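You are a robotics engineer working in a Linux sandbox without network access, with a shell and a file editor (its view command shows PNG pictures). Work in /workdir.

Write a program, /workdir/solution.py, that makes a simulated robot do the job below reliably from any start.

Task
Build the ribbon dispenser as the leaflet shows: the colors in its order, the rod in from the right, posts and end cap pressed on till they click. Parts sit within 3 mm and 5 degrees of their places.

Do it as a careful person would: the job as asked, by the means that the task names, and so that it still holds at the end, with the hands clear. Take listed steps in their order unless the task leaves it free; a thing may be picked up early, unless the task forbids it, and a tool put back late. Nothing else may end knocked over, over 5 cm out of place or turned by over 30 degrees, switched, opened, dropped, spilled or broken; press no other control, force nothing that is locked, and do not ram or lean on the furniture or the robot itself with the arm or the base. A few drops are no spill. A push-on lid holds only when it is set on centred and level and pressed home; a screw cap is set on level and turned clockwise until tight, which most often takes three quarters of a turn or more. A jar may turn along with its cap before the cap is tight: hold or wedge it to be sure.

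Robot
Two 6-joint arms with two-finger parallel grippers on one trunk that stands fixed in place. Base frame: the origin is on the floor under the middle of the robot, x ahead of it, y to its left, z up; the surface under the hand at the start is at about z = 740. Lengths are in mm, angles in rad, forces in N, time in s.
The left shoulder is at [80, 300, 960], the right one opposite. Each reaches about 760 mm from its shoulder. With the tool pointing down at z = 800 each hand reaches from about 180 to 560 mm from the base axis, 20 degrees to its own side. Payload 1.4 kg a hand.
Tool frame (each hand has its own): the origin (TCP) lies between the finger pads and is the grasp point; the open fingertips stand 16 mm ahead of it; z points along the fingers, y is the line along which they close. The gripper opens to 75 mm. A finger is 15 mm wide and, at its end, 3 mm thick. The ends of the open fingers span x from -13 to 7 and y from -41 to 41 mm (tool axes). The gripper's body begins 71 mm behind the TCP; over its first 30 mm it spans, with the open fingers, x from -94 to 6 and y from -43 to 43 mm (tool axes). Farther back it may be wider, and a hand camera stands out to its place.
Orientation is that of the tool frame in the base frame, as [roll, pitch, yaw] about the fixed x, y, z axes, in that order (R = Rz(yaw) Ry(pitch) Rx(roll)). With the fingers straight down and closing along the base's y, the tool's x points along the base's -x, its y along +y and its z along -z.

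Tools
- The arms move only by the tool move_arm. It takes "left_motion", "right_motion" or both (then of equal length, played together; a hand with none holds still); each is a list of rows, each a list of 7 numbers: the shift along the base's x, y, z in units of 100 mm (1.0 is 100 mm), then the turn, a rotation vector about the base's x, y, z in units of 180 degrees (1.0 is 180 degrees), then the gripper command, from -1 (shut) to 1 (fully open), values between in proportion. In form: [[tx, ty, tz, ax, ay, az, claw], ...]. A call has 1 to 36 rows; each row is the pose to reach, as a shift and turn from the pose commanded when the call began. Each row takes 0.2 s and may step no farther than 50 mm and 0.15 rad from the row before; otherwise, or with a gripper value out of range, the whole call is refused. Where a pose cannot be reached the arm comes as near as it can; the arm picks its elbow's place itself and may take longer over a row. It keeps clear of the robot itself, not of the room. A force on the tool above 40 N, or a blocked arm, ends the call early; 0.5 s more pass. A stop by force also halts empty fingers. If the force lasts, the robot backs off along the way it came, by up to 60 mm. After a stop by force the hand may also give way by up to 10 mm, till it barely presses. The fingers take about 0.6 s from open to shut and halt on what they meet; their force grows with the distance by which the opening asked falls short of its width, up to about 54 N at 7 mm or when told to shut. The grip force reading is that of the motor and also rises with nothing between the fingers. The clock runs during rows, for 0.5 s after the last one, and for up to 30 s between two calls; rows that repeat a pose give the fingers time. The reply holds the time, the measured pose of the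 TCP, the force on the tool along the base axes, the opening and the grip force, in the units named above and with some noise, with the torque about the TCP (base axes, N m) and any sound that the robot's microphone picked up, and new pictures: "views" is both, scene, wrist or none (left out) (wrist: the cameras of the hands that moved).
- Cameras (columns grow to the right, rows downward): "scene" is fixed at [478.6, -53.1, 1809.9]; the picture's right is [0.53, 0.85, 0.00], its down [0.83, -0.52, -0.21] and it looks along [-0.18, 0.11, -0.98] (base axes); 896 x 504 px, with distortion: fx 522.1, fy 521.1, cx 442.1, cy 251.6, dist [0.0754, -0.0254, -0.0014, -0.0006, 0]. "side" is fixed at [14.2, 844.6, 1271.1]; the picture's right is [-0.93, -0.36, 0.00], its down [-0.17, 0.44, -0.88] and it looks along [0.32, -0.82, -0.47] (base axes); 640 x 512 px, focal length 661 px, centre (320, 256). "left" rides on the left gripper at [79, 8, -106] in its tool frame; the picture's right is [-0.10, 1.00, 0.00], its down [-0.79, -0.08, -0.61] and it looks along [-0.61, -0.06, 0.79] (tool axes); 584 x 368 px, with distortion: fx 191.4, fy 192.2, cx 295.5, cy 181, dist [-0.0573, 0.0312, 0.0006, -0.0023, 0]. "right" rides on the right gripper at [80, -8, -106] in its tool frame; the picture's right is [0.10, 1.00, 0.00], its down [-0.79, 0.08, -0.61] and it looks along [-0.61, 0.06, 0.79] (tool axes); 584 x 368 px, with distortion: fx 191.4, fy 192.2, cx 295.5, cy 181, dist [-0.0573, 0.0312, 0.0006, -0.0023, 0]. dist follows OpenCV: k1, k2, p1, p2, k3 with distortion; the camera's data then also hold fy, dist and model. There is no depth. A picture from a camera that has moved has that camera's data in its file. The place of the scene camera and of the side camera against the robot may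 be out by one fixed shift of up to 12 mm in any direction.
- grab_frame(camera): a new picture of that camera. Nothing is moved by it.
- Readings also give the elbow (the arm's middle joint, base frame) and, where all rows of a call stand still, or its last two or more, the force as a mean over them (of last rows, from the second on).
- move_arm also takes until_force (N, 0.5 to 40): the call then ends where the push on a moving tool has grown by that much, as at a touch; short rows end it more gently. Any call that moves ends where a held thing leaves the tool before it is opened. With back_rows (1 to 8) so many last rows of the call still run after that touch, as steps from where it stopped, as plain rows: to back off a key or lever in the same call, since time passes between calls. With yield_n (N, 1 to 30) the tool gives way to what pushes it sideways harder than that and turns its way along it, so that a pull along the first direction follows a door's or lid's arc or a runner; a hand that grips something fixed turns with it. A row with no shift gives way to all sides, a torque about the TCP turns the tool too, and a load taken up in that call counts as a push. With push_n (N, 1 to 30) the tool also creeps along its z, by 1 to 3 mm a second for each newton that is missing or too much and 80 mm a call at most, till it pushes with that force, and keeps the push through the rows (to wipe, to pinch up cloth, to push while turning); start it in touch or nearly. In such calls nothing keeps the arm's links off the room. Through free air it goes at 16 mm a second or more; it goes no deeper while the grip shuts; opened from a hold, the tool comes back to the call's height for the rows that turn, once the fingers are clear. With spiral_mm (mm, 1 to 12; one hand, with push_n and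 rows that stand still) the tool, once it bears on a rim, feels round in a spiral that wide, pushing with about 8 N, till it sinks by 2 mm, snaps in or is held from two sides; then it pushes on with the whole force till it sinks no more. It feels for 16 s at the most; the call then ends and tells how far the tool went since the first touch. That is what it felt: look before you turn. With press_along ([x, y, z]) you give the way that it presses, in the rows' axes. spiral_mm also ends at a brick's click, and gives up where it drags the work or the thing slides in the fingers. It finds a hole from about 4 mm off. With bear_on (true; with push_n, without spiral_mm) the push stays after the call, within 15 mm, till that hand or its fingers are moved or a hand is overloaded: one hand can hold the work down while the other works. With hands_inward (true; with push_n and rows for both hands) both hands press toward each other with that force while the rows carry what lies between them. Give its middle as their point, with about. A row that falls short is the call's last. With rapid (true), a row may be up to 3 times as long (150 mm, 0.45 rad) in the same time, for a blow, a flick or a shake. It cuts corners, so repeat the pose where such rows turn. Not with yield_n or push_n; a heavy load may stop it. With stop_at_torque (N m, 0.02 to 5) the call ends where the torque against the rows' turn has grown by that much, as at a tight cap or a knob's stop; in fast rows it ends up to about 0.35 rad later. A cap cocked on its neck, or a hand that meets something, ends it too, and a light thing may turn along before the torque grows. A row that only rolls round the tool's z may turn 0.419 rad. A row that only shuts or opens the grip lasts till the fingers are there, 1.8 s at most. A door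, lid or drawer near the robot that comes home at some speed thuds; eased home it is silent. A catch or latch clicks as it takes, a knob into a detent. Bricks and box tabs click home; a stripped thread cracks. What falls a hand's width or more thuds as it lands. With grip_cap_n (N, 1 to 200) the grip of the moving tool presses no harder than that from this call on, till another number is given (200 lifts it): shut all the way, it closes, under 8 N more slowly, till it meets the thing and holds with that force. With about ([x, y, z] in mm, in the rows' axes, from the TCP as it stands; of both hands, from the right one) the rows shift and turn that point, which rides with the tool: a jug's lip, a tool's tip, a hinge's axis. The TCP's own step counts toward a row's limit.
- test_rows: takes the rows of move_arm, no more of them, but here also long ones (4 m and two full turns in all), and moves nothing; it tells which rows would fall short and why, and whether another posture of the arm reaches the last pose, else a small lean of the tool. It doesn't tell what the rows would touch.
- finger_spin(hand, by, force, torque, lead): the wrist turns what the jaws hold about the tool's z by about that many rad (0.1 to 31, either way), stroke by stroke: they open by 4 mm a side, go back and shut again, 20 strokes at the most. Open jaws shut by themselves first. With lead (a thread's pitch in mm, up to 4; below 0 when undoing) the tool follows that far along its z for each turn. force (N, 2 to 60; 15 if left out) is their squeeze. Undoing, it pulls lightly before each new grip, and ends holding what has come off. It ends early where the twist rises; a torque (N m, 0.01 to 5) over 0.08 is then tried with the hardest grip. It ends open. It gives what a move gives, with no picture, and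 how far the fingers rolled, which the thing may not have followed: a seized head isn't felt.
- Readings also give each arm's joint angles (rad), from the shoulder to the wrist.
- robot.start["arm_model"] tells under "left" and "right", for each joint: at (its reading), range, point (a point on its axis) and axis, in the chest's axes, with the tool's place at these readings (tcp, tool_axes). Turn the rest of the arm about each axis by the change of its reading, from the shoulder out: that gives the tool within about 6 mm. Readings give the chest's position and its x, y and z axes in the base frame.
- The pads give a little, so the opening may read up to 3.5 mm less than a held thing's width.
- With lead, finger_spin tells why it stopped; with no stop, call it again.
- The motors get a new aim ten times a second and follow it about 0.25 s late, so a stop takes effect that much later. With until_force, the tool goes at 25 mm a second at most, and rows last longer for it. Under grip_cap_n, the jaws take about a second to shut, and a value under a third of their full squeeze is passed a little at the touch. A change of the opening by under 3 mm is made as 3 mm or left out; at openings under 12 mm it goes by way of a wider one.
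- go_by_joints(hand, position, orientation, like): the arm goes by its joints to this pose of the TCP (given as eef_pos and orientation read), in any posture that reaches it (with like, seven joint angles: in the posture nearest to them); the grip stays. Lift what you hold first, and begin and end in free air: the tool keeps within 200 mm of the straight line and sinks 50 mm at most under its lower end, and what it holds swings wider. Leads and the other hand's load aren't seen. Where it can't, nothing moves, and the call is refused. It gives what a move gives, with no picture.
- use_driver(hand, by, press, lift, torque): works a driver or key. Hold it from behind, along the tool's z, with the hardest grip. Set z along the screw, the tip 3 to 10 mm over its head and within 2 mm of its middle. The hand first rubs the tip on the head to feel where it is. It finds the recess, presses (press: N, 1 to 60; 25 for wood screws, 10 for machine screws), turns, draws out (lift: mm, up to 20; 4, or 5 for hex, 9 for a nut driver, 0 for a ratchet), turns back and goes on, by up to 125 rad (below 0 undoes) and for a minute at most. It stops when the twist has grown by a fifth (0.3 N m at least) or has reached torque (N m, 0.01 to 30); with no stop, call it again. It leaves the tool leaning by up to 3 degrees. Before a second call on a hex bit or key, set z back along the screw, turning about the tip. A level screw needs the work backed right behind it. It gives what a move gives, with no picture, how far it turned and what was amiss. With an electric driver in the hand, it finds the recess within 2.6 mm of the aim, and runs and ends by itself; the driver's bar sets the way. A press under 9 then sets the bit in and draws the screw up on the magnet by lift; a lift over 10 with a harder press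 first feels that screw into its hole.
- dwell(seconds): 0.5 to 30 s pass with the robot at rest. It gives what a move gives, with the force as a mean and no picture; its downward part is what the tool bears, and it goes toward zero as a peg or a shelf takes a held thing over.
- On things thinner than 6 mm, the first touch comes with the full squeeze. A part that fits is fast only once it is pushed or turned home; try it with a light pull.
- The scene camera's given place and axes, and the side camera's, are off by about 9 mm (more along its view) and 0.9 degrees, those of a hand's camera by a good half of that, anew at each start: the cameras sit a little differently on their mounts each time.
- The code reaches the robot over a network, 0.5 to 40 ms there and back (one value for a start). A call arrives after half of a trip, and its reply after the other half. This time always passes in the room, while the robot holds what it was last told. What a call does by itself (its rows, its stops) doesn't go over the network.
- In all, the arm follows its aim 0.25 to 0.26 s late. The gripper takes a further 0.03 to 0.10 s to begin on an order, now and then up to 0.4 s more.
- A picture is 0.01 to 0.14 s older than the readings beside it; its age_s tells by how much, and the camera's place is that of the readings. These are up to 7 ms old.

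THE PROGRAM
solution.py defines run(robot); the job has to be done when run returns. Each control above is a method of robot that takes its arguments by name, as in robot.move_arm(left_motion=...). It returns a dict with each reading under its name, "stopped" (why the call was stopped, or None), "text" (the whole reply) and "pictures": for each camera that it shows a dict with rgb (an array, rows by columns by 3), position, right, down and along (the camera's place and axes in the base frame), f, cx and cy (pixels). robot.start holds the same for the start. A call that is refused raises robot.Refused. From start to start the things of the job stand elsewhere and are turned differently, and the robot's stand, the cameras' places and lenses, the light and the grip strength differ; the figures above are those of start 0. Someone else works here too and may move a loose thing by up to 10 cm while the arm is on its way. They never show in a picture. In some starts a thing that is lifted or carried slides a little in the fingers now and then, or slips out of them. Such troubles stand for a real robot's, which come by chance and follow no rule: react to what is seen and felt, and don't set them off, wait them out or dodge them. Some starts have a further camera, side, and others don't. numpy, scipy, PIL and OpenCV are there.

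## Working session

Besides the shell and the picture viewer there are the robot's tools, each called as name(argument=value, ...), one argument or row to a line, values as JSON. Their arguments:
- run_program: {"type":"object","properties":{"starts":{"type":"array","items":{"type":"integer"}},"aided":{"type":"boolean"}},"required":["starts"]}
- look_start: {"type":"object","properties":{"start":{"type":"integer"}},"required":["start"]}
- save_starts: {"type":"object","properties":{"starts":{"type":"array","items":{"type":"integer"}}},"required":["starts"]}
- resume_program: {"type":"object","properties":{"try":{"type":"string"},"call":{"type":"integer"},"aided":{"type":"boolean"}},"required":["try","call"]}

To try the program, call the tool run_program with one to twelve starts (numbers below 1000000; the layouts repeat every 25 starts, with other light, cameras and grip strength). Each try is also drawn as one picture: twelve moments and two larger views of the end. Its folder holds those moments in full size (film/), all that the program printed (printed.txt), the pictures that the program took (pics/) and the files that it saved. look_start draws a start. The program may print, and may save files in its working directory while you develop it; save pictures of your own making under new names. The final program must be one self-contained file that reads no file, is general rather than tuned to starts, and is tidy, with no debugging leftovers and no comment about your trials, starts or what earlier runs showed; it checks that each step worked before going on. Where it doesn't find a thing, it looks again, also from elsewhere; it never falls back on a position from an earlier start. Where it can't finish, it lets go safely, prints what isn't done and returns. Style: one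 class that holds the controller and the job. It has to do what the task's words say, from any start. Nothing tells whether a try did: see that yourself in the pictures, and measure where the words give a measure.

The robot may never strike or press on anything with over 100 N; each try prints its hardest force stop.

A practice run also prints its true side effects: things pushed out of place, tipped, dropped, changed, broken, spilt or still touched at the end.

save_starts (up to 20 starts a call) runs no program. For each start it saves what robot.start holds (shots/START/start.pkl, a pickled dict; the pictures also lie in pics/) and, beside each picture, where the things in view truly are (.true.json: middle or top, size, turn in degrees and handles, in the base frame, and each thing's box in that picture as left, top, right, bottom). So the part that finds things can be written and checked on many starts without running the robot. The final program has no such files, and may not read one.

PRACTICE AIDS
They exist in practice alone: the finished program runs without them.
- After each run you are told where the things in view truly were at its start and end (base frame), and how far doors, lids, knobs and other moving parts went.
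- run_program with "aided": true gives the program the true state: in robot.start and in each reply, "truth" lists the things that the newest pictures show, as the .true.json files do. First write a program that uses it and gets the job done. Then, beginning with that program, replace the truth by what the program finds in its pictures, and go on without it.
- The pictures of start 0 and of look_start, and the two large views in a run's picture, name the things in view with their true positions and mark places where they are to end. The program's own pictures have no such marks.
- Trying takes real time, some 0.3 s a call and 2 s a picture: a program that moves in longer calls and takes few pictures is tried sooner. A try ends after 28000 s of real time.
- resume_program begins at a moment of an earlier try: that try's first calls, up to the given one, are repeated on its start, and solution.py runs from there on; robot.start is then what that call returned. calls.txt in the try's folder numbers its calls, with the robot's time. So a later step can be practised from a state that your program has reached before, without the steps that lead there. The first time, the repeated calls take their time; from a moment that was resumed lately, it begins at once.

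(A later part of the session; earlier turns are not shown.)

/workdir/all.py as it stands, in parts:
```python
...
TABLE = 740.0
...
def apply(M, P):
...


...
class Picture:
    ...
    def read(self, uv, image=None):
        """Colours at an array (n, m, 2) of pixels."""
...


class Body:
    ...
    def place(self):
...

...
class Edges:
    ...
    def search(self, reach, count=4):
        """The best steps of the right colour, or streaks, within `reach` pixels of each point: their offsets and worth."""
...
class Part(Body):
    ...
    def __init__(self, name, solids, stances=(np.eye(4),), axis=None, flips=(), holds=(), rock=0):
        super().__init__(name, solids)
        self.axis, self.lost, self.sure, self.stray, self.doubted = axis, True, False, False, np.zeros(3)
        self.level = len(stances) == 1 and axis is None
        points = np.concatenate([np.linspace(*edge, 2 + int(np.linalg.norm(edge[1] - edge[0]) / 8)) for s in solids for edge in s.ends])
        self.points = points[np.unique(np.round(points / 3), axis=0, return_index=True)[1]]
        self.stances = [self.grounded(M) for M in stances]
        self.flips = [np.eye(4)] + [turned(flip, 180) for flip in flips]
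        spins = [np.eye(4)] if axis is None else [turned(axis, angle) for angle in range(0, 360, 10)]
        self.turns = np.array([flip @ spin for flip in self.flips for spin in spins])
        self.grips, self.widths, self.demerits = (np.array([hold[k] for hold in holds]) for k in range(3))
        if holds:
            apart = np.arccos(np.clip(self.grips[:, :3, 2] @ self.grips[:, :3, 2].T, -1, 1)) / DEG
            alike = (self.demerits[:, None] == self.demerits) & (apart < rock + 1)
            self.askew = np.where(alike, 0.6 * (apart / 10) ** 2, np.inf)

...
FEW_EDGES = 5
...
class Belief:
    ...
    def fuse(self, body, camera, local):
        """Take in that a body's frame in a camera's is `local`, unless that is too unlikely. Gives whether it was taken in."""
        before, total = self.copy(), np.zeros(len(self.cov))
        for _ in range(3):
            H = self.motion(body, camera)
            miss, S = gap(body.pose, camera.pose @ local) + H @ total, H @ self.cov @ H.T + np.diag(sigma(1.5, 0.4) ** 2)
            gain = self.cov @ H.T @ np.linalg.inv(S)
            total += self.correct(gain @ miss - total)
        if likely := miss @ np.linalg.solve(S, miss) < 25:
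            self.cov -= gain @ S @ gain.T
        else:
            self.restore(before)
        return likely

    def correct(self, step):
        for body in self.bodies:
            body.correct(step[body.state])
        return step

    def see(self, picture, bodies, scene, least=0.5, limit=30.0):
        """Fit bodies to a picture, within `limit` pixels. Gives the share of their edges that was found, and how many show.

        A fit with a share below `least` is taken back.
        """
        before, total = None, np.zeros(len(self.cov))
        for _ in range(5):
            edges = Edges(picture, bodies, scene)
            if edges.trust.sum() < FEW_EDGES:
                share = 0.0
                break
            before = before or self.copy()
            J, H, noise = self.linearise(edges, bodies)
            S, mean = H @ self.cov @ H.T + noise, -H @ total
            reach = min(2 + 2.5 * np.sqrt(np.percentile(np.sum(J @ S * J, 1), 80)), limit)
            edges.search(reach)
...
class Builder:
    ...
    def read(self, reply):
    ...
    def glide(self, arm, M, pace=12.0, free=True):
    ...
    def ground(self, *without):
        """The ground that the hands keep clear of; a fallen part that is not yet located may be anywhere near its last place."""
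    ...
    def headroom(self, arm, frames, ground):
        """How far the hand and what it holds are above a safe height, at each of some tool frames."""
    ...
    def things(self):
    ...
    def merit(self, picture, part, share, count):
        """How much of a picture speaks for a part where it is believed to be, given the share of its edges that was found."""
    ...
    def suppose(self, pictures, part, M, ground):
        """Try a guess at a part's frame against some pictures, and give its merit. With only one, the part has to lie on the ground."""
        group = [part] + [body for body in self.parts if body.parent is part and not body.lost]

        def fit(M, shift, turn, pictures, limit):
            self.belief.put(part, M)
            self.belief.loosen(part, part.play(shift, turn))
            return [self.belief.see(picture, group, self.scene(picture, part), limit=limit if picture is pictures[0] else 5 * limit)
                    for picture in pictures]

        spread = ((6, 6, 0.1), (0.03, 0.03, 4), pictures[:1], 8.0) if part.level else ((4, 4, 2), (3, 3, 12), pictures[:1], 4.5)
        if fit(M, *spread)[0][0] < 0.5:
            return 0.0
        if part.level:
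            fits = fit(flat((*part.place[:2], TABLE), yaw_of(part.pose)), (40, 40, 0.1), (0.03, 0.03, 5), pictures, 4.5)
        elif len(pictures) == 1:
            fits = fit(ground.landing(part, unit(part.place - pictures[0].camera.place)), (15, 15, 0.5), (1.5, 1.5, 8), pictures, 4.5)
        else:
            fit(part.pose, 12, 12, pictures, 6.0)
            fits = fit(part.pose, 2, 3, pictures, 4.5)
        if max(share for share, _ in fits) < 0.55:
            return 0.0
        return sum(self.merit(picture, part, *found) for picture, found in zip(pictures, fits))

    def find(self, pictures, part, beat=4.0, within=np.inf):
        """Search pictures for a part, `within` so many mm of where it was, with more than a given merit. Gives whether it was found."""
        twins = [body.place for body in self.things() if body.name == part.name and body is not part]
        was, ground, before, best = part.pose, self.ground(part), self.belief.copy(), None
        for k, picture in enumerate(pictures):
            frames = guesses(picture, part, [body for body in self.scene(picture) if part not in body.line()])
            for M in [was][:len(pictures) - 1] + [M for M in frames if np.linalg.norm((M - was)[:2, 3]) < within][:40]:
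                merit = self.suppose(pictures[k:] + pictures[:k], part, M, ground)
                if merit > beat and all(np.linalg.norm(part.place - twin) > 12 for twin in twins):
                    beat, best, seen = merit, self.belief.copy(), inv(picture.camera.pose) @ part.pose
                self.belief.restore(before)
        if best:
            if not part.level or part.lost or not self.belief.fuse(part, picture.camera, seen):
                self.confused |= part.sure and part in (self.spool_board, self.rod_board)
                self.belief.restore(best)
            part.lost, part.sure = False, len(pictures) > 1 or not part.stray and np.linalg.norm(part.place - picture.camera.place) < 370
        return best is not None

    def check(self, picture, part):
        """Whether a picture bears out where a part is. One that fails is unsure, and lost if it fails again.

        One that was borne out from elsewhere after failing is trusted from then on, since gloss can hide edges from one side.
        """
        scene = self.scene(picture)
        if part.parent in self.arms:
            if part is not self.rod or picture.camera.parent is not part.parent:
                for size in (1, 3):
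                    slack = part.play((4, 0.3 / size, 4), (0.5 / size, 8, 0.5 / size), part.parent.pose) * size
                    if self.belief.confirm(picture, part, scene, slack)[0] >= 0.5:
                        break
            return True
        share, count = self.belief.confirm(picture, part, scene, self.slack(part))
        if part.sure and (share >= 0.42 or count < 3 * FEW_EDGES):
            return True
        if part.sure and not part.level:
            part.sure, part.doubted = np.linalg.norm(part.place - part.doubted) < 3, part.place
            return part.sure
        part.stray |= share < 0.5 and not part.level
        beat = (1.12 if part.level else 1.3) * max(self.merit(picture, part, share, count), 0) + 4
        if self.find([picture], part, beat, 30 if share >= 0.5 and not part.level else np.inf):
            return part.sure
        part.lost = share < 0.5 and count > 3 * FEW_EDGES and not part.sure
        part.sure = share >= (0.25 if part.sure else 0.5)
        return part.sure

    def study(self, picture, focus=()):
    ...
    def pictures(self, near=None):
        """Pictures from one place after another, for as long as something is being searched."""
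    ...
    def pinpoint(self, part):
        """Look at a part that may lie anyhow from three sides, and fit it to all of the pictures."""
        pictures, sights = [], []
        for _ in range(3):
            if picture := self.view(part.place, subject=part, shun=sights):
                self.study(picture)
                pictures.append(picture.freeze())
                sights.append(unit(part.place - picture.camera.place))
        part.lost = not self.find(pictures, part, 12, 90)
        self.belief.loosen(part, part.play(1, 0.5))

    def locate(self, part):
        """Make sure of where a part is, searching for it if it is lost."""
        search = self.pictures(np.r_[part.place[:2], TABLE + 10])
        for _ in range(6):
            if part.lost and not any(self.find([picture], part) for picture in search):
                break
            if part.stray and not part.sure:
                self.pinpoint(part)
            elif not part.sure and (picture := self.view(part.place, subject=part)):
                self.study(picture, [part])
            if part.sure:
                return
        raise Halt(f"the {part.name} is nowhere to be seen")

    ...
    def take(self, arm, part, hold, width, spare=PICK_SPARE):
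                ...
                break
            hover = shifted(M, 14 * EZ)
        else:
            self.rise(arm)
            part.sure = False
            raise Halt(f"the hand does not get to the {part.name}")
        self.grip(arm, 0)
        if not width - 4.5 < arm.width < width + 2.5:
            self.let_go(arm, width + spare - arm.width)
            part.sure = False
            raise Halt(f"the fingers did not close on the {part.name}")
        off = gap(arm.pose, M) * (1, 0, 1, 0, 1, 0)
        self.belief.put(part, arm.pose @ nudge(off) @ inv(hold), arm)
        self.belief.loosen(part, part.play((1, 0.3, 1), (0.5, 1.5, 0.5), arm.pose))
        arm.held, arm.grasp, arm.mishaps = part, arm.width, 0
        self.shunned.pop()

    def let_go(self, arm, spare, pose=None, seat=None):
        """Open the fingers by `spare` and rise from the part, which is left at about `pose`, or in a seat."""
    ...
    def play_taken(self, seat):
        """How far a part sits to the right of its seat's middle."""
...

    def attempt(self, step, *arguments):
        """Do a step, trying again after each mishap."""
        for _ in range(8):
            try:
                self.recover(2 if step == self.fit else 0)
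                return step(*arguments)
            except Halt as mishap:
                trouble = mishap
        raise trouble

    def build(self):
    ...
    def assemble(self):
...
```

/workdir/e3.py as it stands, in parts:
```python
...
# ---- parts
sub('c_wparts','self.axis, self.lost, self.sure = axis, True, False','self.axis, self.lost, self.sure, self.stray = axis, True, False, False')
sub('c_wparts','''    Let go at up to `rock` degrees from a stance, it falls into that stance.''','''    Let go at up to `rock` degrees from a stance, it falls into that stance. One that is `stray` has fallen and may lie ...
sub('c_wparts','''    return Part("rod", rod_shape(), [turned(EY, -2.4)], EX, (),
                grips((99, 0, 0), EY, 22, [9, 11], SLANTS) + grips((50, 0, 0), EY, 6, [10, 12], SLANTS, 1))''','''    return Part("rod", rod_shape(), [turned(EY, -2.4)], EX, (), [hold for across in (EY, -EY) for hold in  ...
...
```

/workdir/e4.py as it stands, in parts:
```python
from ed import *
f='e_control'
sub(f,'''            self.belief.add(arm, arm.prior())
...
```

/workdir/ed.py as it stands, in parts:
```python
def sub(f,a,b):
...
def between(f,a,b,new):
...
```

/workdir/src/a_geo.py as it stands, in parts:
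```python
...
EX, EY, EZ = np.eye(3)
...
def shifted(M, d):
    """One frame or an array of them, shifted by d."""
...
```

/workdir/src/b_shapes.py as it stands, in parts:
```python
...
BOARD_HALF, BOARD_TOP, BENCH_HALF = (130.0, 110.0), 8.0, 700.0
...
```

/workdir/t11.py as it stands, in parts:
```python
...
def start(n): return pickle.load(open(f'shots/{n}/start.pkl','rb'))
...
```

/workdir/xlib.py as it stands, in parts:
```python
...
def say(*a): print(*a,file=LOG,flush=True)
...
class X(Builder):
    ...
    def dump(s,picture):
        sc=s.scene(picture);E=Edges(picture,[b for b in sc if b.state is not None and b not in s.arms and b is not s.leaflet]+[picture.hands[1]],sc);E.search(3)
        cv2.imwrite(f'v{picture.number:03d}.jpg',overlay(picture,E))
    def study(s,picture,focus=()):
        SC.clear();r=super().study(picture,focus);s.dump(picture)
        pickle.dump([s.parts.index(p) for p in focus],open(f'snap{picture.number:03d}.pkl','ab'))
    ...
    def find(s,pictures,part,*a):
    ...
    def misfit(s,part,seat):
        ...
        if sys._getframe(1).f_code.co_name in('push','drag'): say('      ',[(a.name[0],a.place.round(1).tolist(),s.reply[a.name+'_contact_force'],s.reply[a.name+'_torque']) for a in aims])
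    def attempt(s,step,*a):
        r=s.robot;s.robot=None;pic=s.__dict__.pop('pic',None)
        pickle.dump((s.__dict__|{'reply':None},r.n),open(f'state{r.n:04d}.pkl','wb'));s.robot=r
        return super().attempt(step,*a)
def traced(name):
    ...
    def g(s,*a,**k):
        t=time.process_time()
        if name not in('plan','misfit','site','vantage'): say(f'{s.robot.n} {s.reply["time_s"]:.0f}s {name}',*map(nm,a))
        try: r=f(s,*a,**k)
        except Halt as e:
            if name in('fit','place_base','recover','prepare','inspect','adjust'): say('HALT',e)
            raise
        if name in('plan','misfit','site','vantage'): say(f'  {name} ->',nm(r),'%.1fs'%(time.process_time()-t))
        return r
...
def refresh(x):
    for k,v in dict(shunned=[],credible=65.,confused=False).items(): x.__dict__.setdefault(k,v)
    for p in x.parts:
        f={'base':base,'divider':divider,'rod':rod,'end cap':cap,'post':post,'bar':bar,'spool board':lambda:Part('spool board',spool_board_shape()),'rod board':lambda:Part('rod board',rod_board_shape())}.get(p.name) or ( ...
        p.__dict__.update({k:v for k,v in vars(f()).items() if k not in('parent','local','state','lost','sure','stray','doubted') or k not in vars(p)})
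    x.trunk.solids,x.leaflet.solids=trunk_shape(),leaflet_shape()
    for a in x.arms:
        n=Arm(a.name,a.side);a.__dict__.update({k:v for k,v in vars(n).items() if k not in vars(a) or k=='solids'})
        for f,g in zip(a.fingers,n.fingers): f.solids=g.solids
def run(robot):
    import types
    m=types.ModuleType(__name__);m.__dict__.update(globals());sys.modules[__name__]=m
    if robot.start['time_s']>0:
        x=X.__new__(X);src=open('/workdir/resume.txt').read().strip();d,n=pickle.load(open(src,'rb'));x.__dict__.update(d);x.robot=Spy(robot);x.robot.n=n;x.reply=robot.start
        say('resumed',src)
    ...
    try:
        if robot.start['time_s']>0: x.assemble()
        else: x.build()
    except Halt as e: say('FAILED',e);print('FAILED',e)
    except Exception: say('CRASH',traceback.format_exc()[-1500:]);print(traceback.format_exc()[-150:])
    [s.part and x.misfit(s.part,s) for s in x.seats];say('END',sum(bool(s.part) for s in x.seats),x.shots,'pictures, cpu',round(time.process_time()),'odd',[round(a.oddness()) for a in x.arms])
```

```bash
cd /workdir && cat ed.py && python3 - <<'E'
from ed import *
sub('e_control','''        if max(share for share, _ in fits) < 0.55:
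            return 0.0
''','''        perched = part.lost and not part.stray and apply(part.pose, part.points)[:, 2].min() > TABLE + 2 * BOARD_TOP
        if perched or max(share for share, _ in fits) < 0.55:
            return 0.0
''')
sub('e_control','''        twins = [body.place for body in self.things() if body.name == part.name and body is not part]
''','''        taken = part.refuted + [body.place for body in self.things() if body.name == part.name and body is not part]
''')
sub('e_control','''all(np.linalg.norm(part.place - twin) > 12 for twin in twins)''','''all(np.linalg.norm(part.place - place) > 12 for place in taken)''')
sub('e_control','''        part.stray |= share < 0.5 and not part.level
        beat = (1.12 if part.level else 1.3) * max(self.merit(picture, part, share, count), 0) + 4
        if self.find([picture], part, beat, 30 if share >= 0.5 and not part.level else np.inf):
            return part.sure
        part.lost = share < 0.5 and count > 3 * FEW_EDGES and not part.sure
        part.sure = share >= (0.25 if part.sure else 0.5)
        return part.sure
''','''        merit = self.merit(picture, part, share, count)
        fits = share >= 0.5 and (merit > 0 or part.parent is self.base)
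        part.stray |= not fits and not part.level
        if self.find([picture], part, (1.12 if part.level else 1.3) * max(merit, 0) + 4, 30 if fits and not part.level else np.inf):
            return part.sure
        part.lost = not fits and count > 3 * FEW_EDGES and not part.sure
        part.sure = fits or part.sure and share >= 0.25
        return part.sure
''')
sub('e_control','''        part.lost = not self.find(pictures, part, 12, 90)
''','''        part.lost = not self.find(pictures, part, 12, 90)
        part.refuted += [part.place] * part.lost
''')
sub('e_control','''        search = self.pictures(np.r_[part.place[:2], TABLE + 10])
''','''        search, part.refuted = self.pictures(np.r_[part.place[:2], TABLE + 10]), []
''')
sub('e_control','''            self.let_go(arm, width + spare - arm.width)
            part.sure = False
''','''            self.let_go(arm, width + spare - arm.width)
            part.sure, part.stray = False, not part.level and part.parent is not self.base
''')
sub('c_wparts','''        self.axis, self.lost, self.sure, self.stray, self.doubted = axis, True, False, False, np.zeros(3)
''','''        self.axis, self.lost, self.sure, self.stray = axis, True, False, False
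        self.doubted, self.refuted = np.zeros(3), []
''')
s=open('xlib.py').read()
s=s.replace("[picture.hands[1]],sc);E.search(3)\n","[picture.hands[1]],sc)\n        if not len(E.pixel): return\n        E.search(3)\n")
s=s.replace("'stray','doubted')","'stray','doubted','refuted')")
open('xlib.py','w').write(s)
E
sed -n 1,60p src/b_shapes.py
```

```text
def sub(f,a,b):
    f='/workdir/'+(f if '.' in f else f'src/{f}.py')
    s=open(f).read(); assert s.count(a)==1,(f,a[:60],s.count(a)); open(f,'w').write(s.replace(a,b))
def between(f,a,b,new):
    f='/workdir/'+(f if '.' in f else f'src/{f}.py')
    s=open(f).read(); assert s.count(a)==1,(f,a,s.count(a)); i=s.index(a); j=s.index(b,i+1) if b else len(s); open(f,'w').write(s[:i]+new+s[j:])


# ---------------------------------------------------------------- the look of things

# Per material: log brightness, log red/green and log blue/green against the table, and their spreads.
MATERIALS = {
    "table": (0.00, 0.00, 0.00, 0.15, 0.015),
    "felt": (-0.50, -0.20, -0.05, 0.15, 0.025),
    "wood": (-0.24, 0.19, -0.25, 0.15, 0.035),
    "holder": (-0.62, 0.16, -0.23, 0.30, 0.06),
    "slot": (-1.37, 0.27, -0.34, 0.30, 0.10),
    "white": (0.13, -0.01, 0.03, 0.13, 0.025),
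    "card": (0.00, 0.01, -0.03, 0.15, 0.035),
    "pink": (-0.42, 0.49, 0.24, 0.18, 0.05),
    "green": (-0.41, -0.55, -0.24, 0.18, 0.08),
    "yellow": (-0.13, 0.18, -0.88, 0.15, 0.10),
    "purple": (-0.78, 0.27, 0.61, 0.18, 0.06),
    "walnut": (-1.05, 0.21, -0.14, 0.22, 0.06),
    "brass": (-0.47, 0.13, -0.68, 0.35, 0.22),
    "steel": (-0.45, -0.04, 0.04, 0.25, 0.04),
    "bore": (-1.30, 0.05, -0.05, 0.55, 0.20),
    "hand": (-0.95, -0.01, 0.03, 0.25, 0.05),
    "unknown": (0.00, 0.00, 0.00, 99.0, 99.0),
}
MATERIAL = {name: i for i, name in enumerate(MATERIALS)}
TINT = np.array([m[:3] for m in MATERIALS.values()])
TINT_SPREAD = np.array([(m[3], m[4], m[4]) for m in MATERIALS.values()])
TO_TINT = np.array([[0, 1, 0], [1, -1, 0], [0, -1, 1]], float)


class Solid:
    """A convex piece of a thing; `trust` weighs its edges in a fit. A slim piece that mirrors the room has a `core` line and a `girth`."""

    def __init__(self, points, material, trust=1.0):
        self.core, self.girth = None, 0.0
        points = np.asarray(points, float)
        hull = ConvexHull(points)
        _, first, face = np.unique(np.round(hull.equations, 4) + 0.0, axis=0, return_index=True, return_inverse=True)
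        face = face.ravel()
        self.normals, self.offsets = hull.equations[first, :3], -hull.equations[first, 3]
        edges = [(s[(k + 1) % 3], s[(k + 2) % 3], face[i], face[j])
                 for i, s in enumerate(hull.simplices) for k, j in enumerate(hull.neighbors[i])
                 if i < j and face[i] != face[j]]
        a, b, self.face_a, self.face_b = np.array(edges).T
        self.ends = np.stack([points[a], points[b]], 1)
        self.sharp = np.sum(self.normals[self.face_a] * self.normals[self.face_b], 1) < 0.8
        self.points = points[hull.vertices]
        self.middle = (points.min(0) + points.max(0)) / 2
        self.radius = np.linalg.norm(points - self.middle, axis=1).max()
        self.material, self.trust = MATERIAL[material], trust


def box(x, y, z, material, trust=1.0):
    return Solid(list(itertools.product(x, y, z)), material, trust)


def about(middle, size):
    return middle - size / 2, middle + size / 2
```

```bash
cd /workdir && python3 - <<'E'
from ed import *
between('f_job','        for _ in range(3):\n            self.attempt(self.inspect)',None,'''        for _ in range(3):
            self.attempt(self.inspect)
            loose = [seat for seat in self.seats if seat.drop and abs(self.play_taken(seat)) > 2 or seat.part is self.cap and self.play_taken(seat) > 1.5]
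            if not loose:
                break
            for seat in loose:
                with contextlib.suppress(Halt):
                    self.attempt(self.adjust, seat, tries=2)

    def withdraw(self):
        """Leave the hands empty and clear of everything. A part that cannot be put aside is let go just above what is under it."""
        for arm in self.arms:
            for _ in range(2):
                try:
                    self.attempt(self.park, arm, tries=3)
                    break
                except Halt:
                    with contextlib.suppress(Halt):
                        self.glide(arm, shifted(arm.pose, -EZ * (self.headroom(arm, [arm.pose], self.ground())[0] + 14)), 5, False)
                        self.let_go(arm, self.PICK_SPARE)

    def run(self):
        """Do the job, and tell what is not done."""
        try:
            self.build()
        except Halt as trouble:
            print(f"Stopped, because {trouble}.")
        self.withdraw()
        undone = [seat.name for seat in self.seats if not seat.part or np.any(np.greater(self.misfit(seat.part, seat), (3.5, 5)))]
        print("Not done: " + (", ".join(undone) or "anything") if undone or not self.seats else "The dispenser is built.")
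''')
sub('f_job','''    def attempt(self, step, *arguments):
        """Do a step, trying again after each mishap."""
        for _ in range(8):''','''    def attempt(self, step, *arguments, tries=8):
        """Do a step, trying again after each mishap."""
        for _ in range(tries):''')
s=open('xlib.py').read()
s=s.replace("def attempt(s,step,*a):","def attempt(s,step,*a,**k):").replace("return super().attempt(step,*a)","return super().attempt(step,*a,**k)")
s=s.replace('''        if robot.start['time_s']>0: x.assemble()
        else: x.build()
    except Halt as e: say('FAILED',e);print('FAILED',e)
''','''        if robot.start['time_s']>0: X.build=X.assemble
        traced('build');x.run()
''').replace("if name in('fit',","if name=='build': say('FAILED',e)\n            if name in('fit',")
open('xlib.py','w').write(s)
E
head -16 src/a_geo.py; cat mk.sh lg.sh
```

```text
import functools
import itertools

import cv2
import numpy as np
from scipy.spatial import ConvexHull
from scipy.spatial.transform import Rotation

DEG = np.pi / 180
EX, EY, EZ = np.eye(3)
TABLE = 740.0


# ---------------------------------------------------------------- rigid motions

def unit(v):
#!/bin/sh
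cat src/*.py xlib.py $1 > solution.py && python3 -c "import ast;ast.parse(open('solution.py').read())"
#!/bin/sh
# compact log: lg.sh run [from-pattern] [lines]
cut -c1-${W:-150} runs/$1/log.txt | awk -v p="$2" 'p==""||$0~p{f=1} f' | grep -v '^    v[0-9]* [lrs] \[' | grep -v '^       \[' | grep -v "${X:-truth}" | grep -v ' prepare \| vantage -> ([0-9]\|park \| shut \|^  File\|^  *[~^]\|^    return\|^    try\|^    raise\|^$' | sed 's/ doubt.*//; s/ F \[.*//; s/yaw //g; s/lean //g; s/side //g; s/; the commanded pose is now the measured one//' | awk '!s[$0]++' | head -${3:-200}
```

```bash
cd /workdir && sed -i '1s/^/import contextlib\n/' src/a_geo.py && ./mk.sh
```

```text
(no output)
```

run_program(
  starts=[8,1,17,19],
  aided=true,
)

```text
start 8: the program ran to its end; ended at 667 s after 377 calls; force stops 0; side effects: none; picture: runs/023_start8/film.png
truly, at the start (base frame, mm): dispenser base middle [360.0, 51.0, 758.0], turned 89.0 degrees; white divider middle [291.0, 472.0, 779.0], turned -85.0 degrees; white divider middle [296.0, 426.0, 779.0], turned -85.0 degrees; white divider middle [300.0, 380.0, 779.0], turned -85.0 degrees; white divider middle [304.0, 334.0, 779.0], turned -85.0 degrees; white divider middle [309.0, 289.0, 779.0], turned -85.0 degrees; pink ribbon spool middle [419.0, 359.0, 776.0], turned 5.0 degrees; green ribbon spool middle [425.0, 296.0, 776.0], turned 5.0 degrees; yellow ribbon spool middle [406.0, 487.0, 776.0], turned 5.0 degrees; purple ribbon spool middle [412.0, 423.0, 776.0], turned 5.0 degrees; spool rod middle [479.0, -227.0, 764.0], turned 177.0 degrees; dark guide bar middle [414.0, -222.0, 760.0], turned -93.0 degrees; rod end cap middle [334.0, -293.0, 759.0], turned -3.0 degrees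; brass guide post middle [310.0, -131.0, 756.0], turned -23.0 degrees; brass guide post middle [327.0, -238.0, 756.0], turned -147.0 degrees; spool board middle [355.0, 386.0, 750.0], turned -85.0 degrees
truly, at the end (base frame, mm): dispenser base middle [407.0, 58.0, 758.0], turned -88.0 degrees; white divider middle [430.0, -24.0, 785.0], turned -88.0 degrees; white divider middle [429.0, 17.0, 785.0], turned -88.0 degrees; white divider middle [427.0, 59.0, 785.0], turned -88.0 degrees; white divider middle [425.0, 101.0, 785.0], turned -87.0 degrees; white divider middle [424.0, 143.0, 785.0], turned -88.0 degrees; pink ribbon spool middle [425.0, 121.0, 794.0], turned 2.0 degrees; green ribbon spool middle [426.0, 79.0, 794.0], turned 2.0 degrees; yellow ribbon spool middle [428.0, 39.0, 794.0], turned 2.0 degrees; purple ribbon spool middle [429.0, -2.0, 794.0], turned 2.0 degrees; spool rod middle [426.0, 60.0, 794.0], turned -177.0 degrees; dark guide bar middle [359.0, 56.0, 791.0], turned -88.0 degrees; rod end cap middle [422.0, 161.0, 794.0], turned 2.0 degrees; brass guide post middle [356.0, 140.0, 781.0], turned -109.0 degrees; brass guide post middle [363.0, -28.0, 781.0], turned 84.0 degrees; spool board middle [355.0, 386.0, 750.0], turned -85.0 degrees
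The dispenser is built.

start 1: the program ran to its end; ended at 756 s after 416 calls; force stops 0; side effects: none; picture: runs/023_start1/film.png
truly, at the start (base frame, mm): dispenser base middle [548.0, -12.0, 758.0], turned -163.0 degrees; white divider middle [446.0, 401.0, 779.0], turned -91.0 degrees; white divider middle [445.0, 355.0, 779.0], turned -91.0 degrees; white divider middle [444.0, 309.0, 779.0], turned -91.0 degrees; white divider middle [443.0, 263.0, 779.0], turned -91.0 degrees; white divider middle [443.0, 217.0, 779.0], turned -91.0 degrees; pink ribbon spool middle [559.0, 275.0, 776.0], turned -1.0 degrees; green ribbon spool middle [558.0, 211.0, 776.0], turned -1.0 degrees; yellow ribbon spool middle [562.0, 403.0, 776.0], turned -1.0 degrees; purple ribbon spool middle [561.0, 339.0, 776.0], turned -1.0 degrees; spool rod middle [626.0, -281.0, 764.0], turned -174.0 degrees; dark guide bar middle [561.0, -287.0, 760.0], turned -84.0 degrees; rod end cap middle [493.0, -369.0, 759.0], turned 6.0 degrees; brass guide post middle [446.0, -214.0, 756.0], turned -104.0 degrees; brass guide post middle [473.0, -289.0, 756.0], turned -121.0 degrees; rod board middle [556.0, -288.0, 752.0], turned -84.0 degrees
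truly, at the end (base frame, mm): dispenser base middle [473.0, 8.0, 758.0], turned -90.0 degrees; white divider middle [493.0, -75.0, 785.0], turned -90.0 degrees; white divider middle [493.0, -34.0, 785.0], turned -90.0 degrees; white divider middle [493.0, 8.0, 785.0], turned -90.0 degrees; white divider middle [493.0, 50.0, 785.0], turned -90.0 degrees; white divider middle [493.0, 92.0, 785.0], turned -90.0 degrees; pink ribbon spool middle [493.0, 72.0, 794.0], turned 0.0 degrees; green ribbon spool middle [492.0, 29.0, 794.0], turned 0.0 degrees; yellow ribbon spool middle [492.0, -12.0, 794.0], turned 0.0 degrees; purple ribbon spool middle [493.0, -53.0, 794.0], turned 0.0 degrees; spool rod middle [493.0, 9.0, 794.0], turned -180.0 degrees; dark guide bar middle [425.0, 9.0, 791.0], turned 90.0 degrees; rod end cap middle [493.0, 110.0, 794.0], turned 0.0 degrees; brass guide post middle [426.0, 93.0, 781.0], turned 90.0 degrees; brass guide post middle [425.0, -75.0, 781.0], turned 146.0 degrees; rod board middle [555.0, -288.0, 752.0], turned -84.0 degrees
The dispenser is built.

start 17: the program ran to its end; ended at 843 s after 464 calls; force stops 0; side effects: none; picture: runs/023_start17/film.png
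truly, at the start (base frame, mm): dispenser base middle [563.0, 12.0, 758.0], turned -7.0 degrees; white divider middle [486.0, 416.0, 779.0], turned -99.0 degrees; white divider middle [479.0, 370.0, 779.0], turned -99.0 degrees; white divider middle [471.0, 325.0, 779.0], turned -99.0 degrees; white divider middle [464.0, 279.0, 779.0], turned -99.0 degrees; white divider middle [456.0, 234.0, 779.0], turned -99.0 degrees; pink ribbon spool middle [580.0, 274.0, 776.0], turned -9.0 degrees; green ribbon spool middle [570.0, 211.0, 776.0], turned -9.0 degrees; yellow ribbon spool middle [601.0, 401.0, 776.0], turned -9.0 degrees; purple ribbon spool middle [591.0, 337.0, 776.0], turned -9.0 degrees; spool rod middle [627.0, -227.0, 764.0], turned -157.0 degrees; dark guide bar middle [567.0, -251.0, 760.0], turned -67.0 degrees; rod end cap middle [526.0, -350.0, 759.0], turned 23.0 degrees; brass guide post middle [482.0, -249.0, 756.0], turned -42.0 degrees; brass guide post middle [534.0, -282.0, 756.0], turned -161.0 degrees; rod board middle [562.0, -253.0, 752.0], turned -67.0 degrees
truly, at the end (base frame, mm): dispenser base middle [480.0, 7.0, 758.0], turned -86.0 degrees; white divider middle [505.0, -76.0, 785.0], turned -86.0 degrees; white divider middle [502.0, -34.0, 785.0], turned -86.0 degrees; white divider middle [499.0, 7.0, 785.0], turned -86.0 degrees; white divider middle [497.0, 50.0, 785.0], turned -86.0 degrees; white divider middle [494.0, 91.0, 785.0], turned -86.0 degrees; pink ribbon spool middle [496.0, 69.0, 794.0], turned -176.0 degrees; green ribbon spool middle [498.0, 30.0, 794.0], turned 4.0 degrees; yellow ribbon spool middle [500.0, -12.0, 794.0], turned 3.0 degrees; purple ribbon spool middle [505.0, -54.0, 794.0], turned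 4.0 degrees; spool rod middle [499.0, 8.0, 794.0], turned -176.0 degrees; dark guide bar middle [432.0, 4.0, 791.0], turned 94.0 degrees; rod end cap middle [492.0, 109.0, 794.0], turned 4.0 degrees; brass guide post middle [426.0, 87.0, 781.0], turned 107.0 degrees; brass guide post middle [438.0, -80.0, 781.0], turned -103.0 degrees; rod board middle [561.0, -254.0, 752.0], turned -67.0 degrees
The dispenser is built.

start 19: the program ran to its end; ended at 707 s after 363 calls; force stops 0; side effects: none; picture: runs/023_start19/film.png
truly, at the start (base frame, mm): dispenser base middle [536.0, 67.0, 758.0], turned 148.0 degrees; white divider middle [493.0, 458.0, 779.0], turned -98.0 degrees; white divider middle [487.0, 412.0, 779.0], turned -98.0 degrees; white divider middle [480.0, 367.0, 779.0], turned -98.0 degrees; white divider middle [473.0, 321.0, 779.0], turned -98.0 degrees; white divider middle [467.0, 276.0, 779.0], turned -98.0 degrees; pink ribbon spool middle [590.0, 318.0, 776.0], turned -8.0 degrees; green ribbon spool middle [581.0, 255.0, 776.0], turned -8.0 degrees; yellow ribbon spool middle [609.0, 445.0, 776.0], turned -8.0 degrees; purple ribbon spool middle [599.0, 382.0, 776.0], turned -8.0 degrees; spool rod middle [617.0, -220.0, 764.0], turned -171.0 degrees; dark guide bar middle [552.0, -229.0, 760.0], turned -81.0 degrees; rod end cap middle [490.0, -315.0, 759.0], turned 9.0 degrees; brass guide post middle [466.0, -162.0, 763.0], turned 99.0 degrees; brass guide post middle [477.0, -215.0, 756.0], turned 136.0 degrees; rod board middle [547.0, -230.0, 752.0], turned -81.0 degrees
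truly, at the end (base frame, mm): dispenser base middle [462.0, 37.0, 758.0], turned -89.0 degrees; white divider middle [484.0, -47.0, 785.0], turned -89.0 degrees; white divider middle [483.0, -5.0, 785.0], turned -89.0 degrees; white divider middle [482.0, 37.0, 785.0], turned -89.0 degrees; white divider middle [481.0, 79.0, 785.0], turned -89.0 degrees; white divider middle [481.0, 121.0, 785.0], turned -89.0 degrees; pink ribbon spool middle [481.0, 100.0, 794.0], turned -179.0 degrees; green ribbon spool middle [482.0, 58.0, 794.0], turned -179.0 degrees; yellow ribbon spool middle [482.0, 16.0, 794.0], turned -179.0 degrees; purple ribbon spool middle [482.0, -24.0, 794.0], turned 1.0 degrees; spool rod middle [481.0, 32.0, 794.0], turned -179.0 degrees; dark guide bar middle [552.0, -229.0, 760.0], turned -81.0 degrees; rod end cap middle [546.0, 376.0, 759.0], turned 126.0 degrees; brass guide post middle [466.0, -162.0, 763.0], turned 99.0 degrees; brass guide post middle [412.0, 196.0, 755.0], turned -161.0 degrees; pink box lid flap middle [648.0, 879.0, 741.0], turned to 0.0 degrees (shut 90.0, open 0.0)
truly, parts that move: pink box lid flap turns from 90 (shut) to 0 (open) degrees: 0 at the start, 0 to 0 on the way, 0 at the end
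ist(),t['yaw'],t['tilt'])
                                                                                                   ~^^^^^^^
KeyError: 'yaw'
```

```bash
cd /workdir; sed -i "s/t\['yaw'\],t\['tilt'\])/t.get('yaw'),t.get('tilt'))/" xlib.py; for s in 8 1 17 19; do echo == $s; grep -h "HALT\|FAILED\|END\|   !" runs/023_start$s/log.txt | cut -c1-130 | grep -v "heard" | awk '!s[$0]++' | head -14; done; ./lg.sh 023_start19 "fit end cap" 70
```

```text
== 8
END 14 86 pictures, cpu 83 odd [14, 23]
== 1
END 14 102 pictures, cpu 92 odd [10, 34]
== 17
HALT the base lies otherwise than was thought
END 14 113 pictures, cpu 101 odd [12, 13]
== 19
HALT the rod is not where it was
HALT the rod is nowhere to be seen
END 10 110 pictures, cpu 112 odd [20, 26]
247 412s fit end cap
  plan -> (right <-6 0 11|-180 -30 0> 22 <618 33 759|61 50 0> <622 42 751|21 90 0>) 2.6s
247 412s take right end cap <-6 0 11|-180 -30 0> 22
252 427s set_down right <618 33 759|61 50 0> <622 42 751|21 90 0>
    v64 find1 end cap False [621.8  42.1 751. ] z [-0.48, -0.88, -0.0] x [0.0, 0.0, -1.0] 0.6s [114, 100, 90] [156, 30]
  plan -> (left <-6 -5 -4|0 140 -50> 22 <479 145 802|90 -39 0> None) 2.7s
258 438s take left end cap <-6 -5 -4|0 140 -50> 22 16
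269 471s take right rod <104 -2 6|0 -40 20> 22.0 13
HALT the rod is not where it was
272 477s fit end cap
275 480s take right rod <104 0 6|0 -40 0> 22.0 13
    v69 find1 rod False [481.1  36.1 794. ] z [0.34, 0.0, 0.94] x [0.01, -1.0, 0.0] 0.7s [0] [20]
278 484s fit end cap
    v70 find1 rod False [481.2  36.1 794. ] z [0.34, 0.0, 0.94] x [0.01, -1.0, 0.0] 1.1s [0] []
    v71 find1 rod False [481.3  36.  794. ] z [0.34, 0.0, 0.94] x [0.01, -1.0, 0.0] 1.3s [0] []
    v72 find1 rod True [298.2 429.6 747.4] z [-0.0, -0.04, 1.0] x [-0.04, 1.0, 0.04] 1.1s [40, 0, -14] []
284 499s pinpoint rod
  vantage -> (inf None) 0.0s
    v72 find0 rod False [298.2 429.6 747.4] z [-0.0, -0.04, 1.0] x [-0.04, 1.0, 0.04] 0.0s [] [12, 90]
    v73 find1 rod False [298.2 429.6 747.4] z [-0.0, -0.04, 1.0] x [-0.04, 1.0, 0.04] 0.9s [0] []
    v74 find1 rod True [163.3 310.4 797.3] z [0.01, -0.04, 1.0] x [-0.52, 0.86, 0.04] 0.8s [14, 0] []
288 512s pinpoint rod
    v77 find3 rod False [163.3 310.4 797.3] z [0.01, -0.04, 1.0] x [-0.52, 0.86, 0.04] 1.4s [0] [12, 90]
    v78 find1 rod False [163.3 310.4 797.3] z [0.01, -0.04, 1.0] x [-0.52, 0.86, 0.04] 0.9s [0] []
    v79 find1 rod False [163.2 310.4 797.3] z [0.01, -0.04, 1.0] x [-0.52, 0.86, 0.04] 1.1s [0] []
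    v80 find1 rod False [163.3 310.4 797.3] z [0.01, -0.04, 1.0] x [-0.52, 0.86, 0.04] 0.8s [0] []
    v81 find1 rod False [163.3 310.4 797.3] z [0.01, -0.04, 1.0] x [-0.52, 0.86, 0.04] 0.8s [0] []
    v82 find1 rod False [163.2 310.4 797.3] z [0.01, -0.04, 1.0] x [-0.52, 0.86, 0.04] 1.1s [0] []
    v83 find1 rod False [163.3 310.4 797.3] z [0.01, -0.04, 1.0] x [-0.52, 0.86, 0.04] 1.2s [35, 0] []
HALT the rod is nowhere to be seen
306 552s put_aleft
306 552s set_down left <537 375 764|5 49 0> <546 376 759|-134 90 0> False
    v85 find1 end cap False [545.3 376.9 759.2] z [0.72, -0.7, 0.01] x [0.01, -0.0, -1.0] 0.1s [] [43, 30]
312 562s fit end cap
    v86 find1 rod False [163.3 310.4 797.3] z [0.01, -0.04, 1.0] x [-0.52, 0.86, 0.04] 0.9s [2, 1, 0] []
    v87 find1 rod False [163.3 310.4 797.3] z [0.01, -0.04, 1.0] x [-0.52, 0.86, 0.04] 1.2s [0] []
    v88 find1 rod True [299.1 435.8 747.3] z [-0.0, -0.04, 1.0] x [-0.04, 1.0, 0.04] 1.3s [36, 13, 0] []
317 570s pinpoint rod
    v91 find3 rod False [299.2 435.8 747.3] z [-0.0, -0.04, 1.0] x [-0.04, 1.0, 0.04] 1.5s [0, -41] [12, 90]
    v92 find1 rod False [299.2 435.8 747.3] z [-0.0, -0.04, 1.0] x [-0.04, 1.0, 0.04] 0.9s [0] []
    v93 find1 rod False [299.2 435.8 747.3] z [-0.0, -0.04, 1.0] x [-0.04, 1.0, 0.04] 1.2s [0] []
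    v94 find1 rod False [299.2 435.8 747.3] z [-0.0, -0.04, 1.0] x [-0.04, 1.0, 0.04] 1.1s [0] []
    v95 find1 rod True [ 419.9 -118.1  753.9] z [0.04, 0.02, 1.0] x [-0.99, -0.15, 0.04] 0.9s [22, 14, 0] []
331 607s pinpoint rod
    v98 find3 rod False [ 419.9 -118.1  753.9] z [0.04, 0.02, 1.0] x [-0.99, -0.15, 0.04] 1.6s [0] [12, 90]
    v99 find1 rod False [ 419.9 -118.1  753.9] z [0.04, 0.02, 1.0] x [-0.99, -0.15, 0.04] 0.9s [0] []
    v100 find1 rod False [ 419.9 -118.1  753.9] z [0.04, 0.02, 1.0] x [-0.99, -0.15, 0.04] 1.0s [0] []
    v101 find1 rod False [ 419.9 -118.1  753.9] z [0.04, 0.02, 1.0] x [-0.99, -0.15, 0.04] 1.1s [0] []
    v102 find1 rod False [ 419.9 -118.1  753.9] z [0.04, 0.02, 1.0] x [-0.99, -0.15, 0.04] 1.0s [0] []
347 657s fit end cap
    v103 find1 rod False [ 419.9 -118.1  753.9] z [0.04, 0.02, 1.0] x [-0.99, -0.15, 0.04] 1.0s [0] []
    v104 find1 rod False [ 419.9 -118.1  753.9] z [0.04, 0.02, 1.0] x [-0.99, -0.15, 0.04] 1.2s [0] []
    v105 find1 rod True [568.6 498.4 759.2] z [-0.04, -0.01, 1.0] x [0.96, 0.29, 0.04] 1.4s [15, 7, 0] []
352 675s pinpoint rod
    v108 find3 rod False [568.6 498.4 759.2] z [-0.04, -0.01, 1.0] x [0.96, 0.29, 0.04] 1.1s [0] [12, 90]
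    v109 find1 rod True [794.3 752.6 747.3] z [-0.05, 0.03, 1.0] x [0.99, -0.16, 0.05] 1.5s [18, 17, 14] []
360 696s pinpoint rod
    v109 find0 rod False [794.3 752.6 747.3] z [-0.05, 0.03, 1.0] x [0.99, -0.16, 0.05] 0.0s [] [12, 90]
    v110 find1 rod True [535.3 764.  747.3] z [0.03, -0.0, 1.0] x [-1.0, -0.05, 0.03] 0.9s [45, 0] []
362 701s pinpoint rod
CRASH ile "solution.py", line 1647, in locate
    self.pinpoint(part)
    if picture := self.view(part.place, subject=part, shun=sights):
    self.travel(arm, M, 75)
    self.follow(arm, path)
    self.play({arm: self.lead(arm, path + path[-1:])})
    super().play(aims,**k)
    self.call("move_arm", views="none", **motions)
    self.read(getattr(self.robot, control)(**arguments))
KeyError: 'yaw'
```

```bash
cd /workdir && grep -n "v6[0-9] \|misfit rod" runs/023_start19/log.txt | cut -c1-200; rm -f tmp/a.png; python3 mont.py 2 0.7 tmp/a.png runs/023_start19/v0{61,68,69,70}.jpg
```

```text
285:    v60 l [base,rod] rod 9 base7 base6 purp8 yell8 rod8 rod7 bar8 post9 divi8 divi9 end 9 
302:    v61 r [base,rod] base9 rod 9 purp7 yell7 rod6 rod5 divi7 divi8 post9 divi6 
303:    misfit rod [ 2.3 -0.1  0. ] [ 0. -0. -0.] doubt [0.9 0.4 0.2 0.  0.1 0.1]
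308:    v62 r [end ] rod 9 bar9 end 9 
314:    v63 r [end ] spoo8 base5 gree5 end 8 yell4 divi6 divi2 divi8 
316:    v64 find1 end cap False [621.8  42.1 751. ] z [-0.48, -0.88, -0.0] x [0.0, 0.0, -1.0] 0.6s [114, 100, 90] [156, 30]
317:    v64 r [end ] spoo8 base5 gree5 yell4 divi4 divi5 divi8 end 10 
321:    v65 l [end ] base7 rod 8 yell6 purp5 gree5 end 10 divi5 bar8 divi7 divi7 divi5 
326:    v66 l [base,end ] spoo9 base9 pink8 gree8 end 9 rod10 divi9 post9 divi7 divi5 
329:    v67 r [rod] base8 rod 9 purp8 yell7 gree7 rod1 rod1 pink5 divi8 divi7 divi7 divi7 MISSED rod
332:    v68 l [base,end ] spoo9 base9 pink7 gree8 end 10 divi9 post9 divi7 divi4 
335:    v69 find1 rod False [481.1  36.1 794. ] z [0.34, 0.0, 0.94] x [0.01, -1.0, 0.0] 0.7s [0] [20]
336:    v69 r [rod] base7 rod 8 purp7 yell7 gree7 pink6 divi8 divi7 divi6 divi7 divi3 rod2 rod3 MISSED rod
545:    misfit rod [-724.7   60.9  -46.8] [ -0.   -2.9 -87.5] doubt [3.2 2.9 0.5 0.  1.4 2.8]
```

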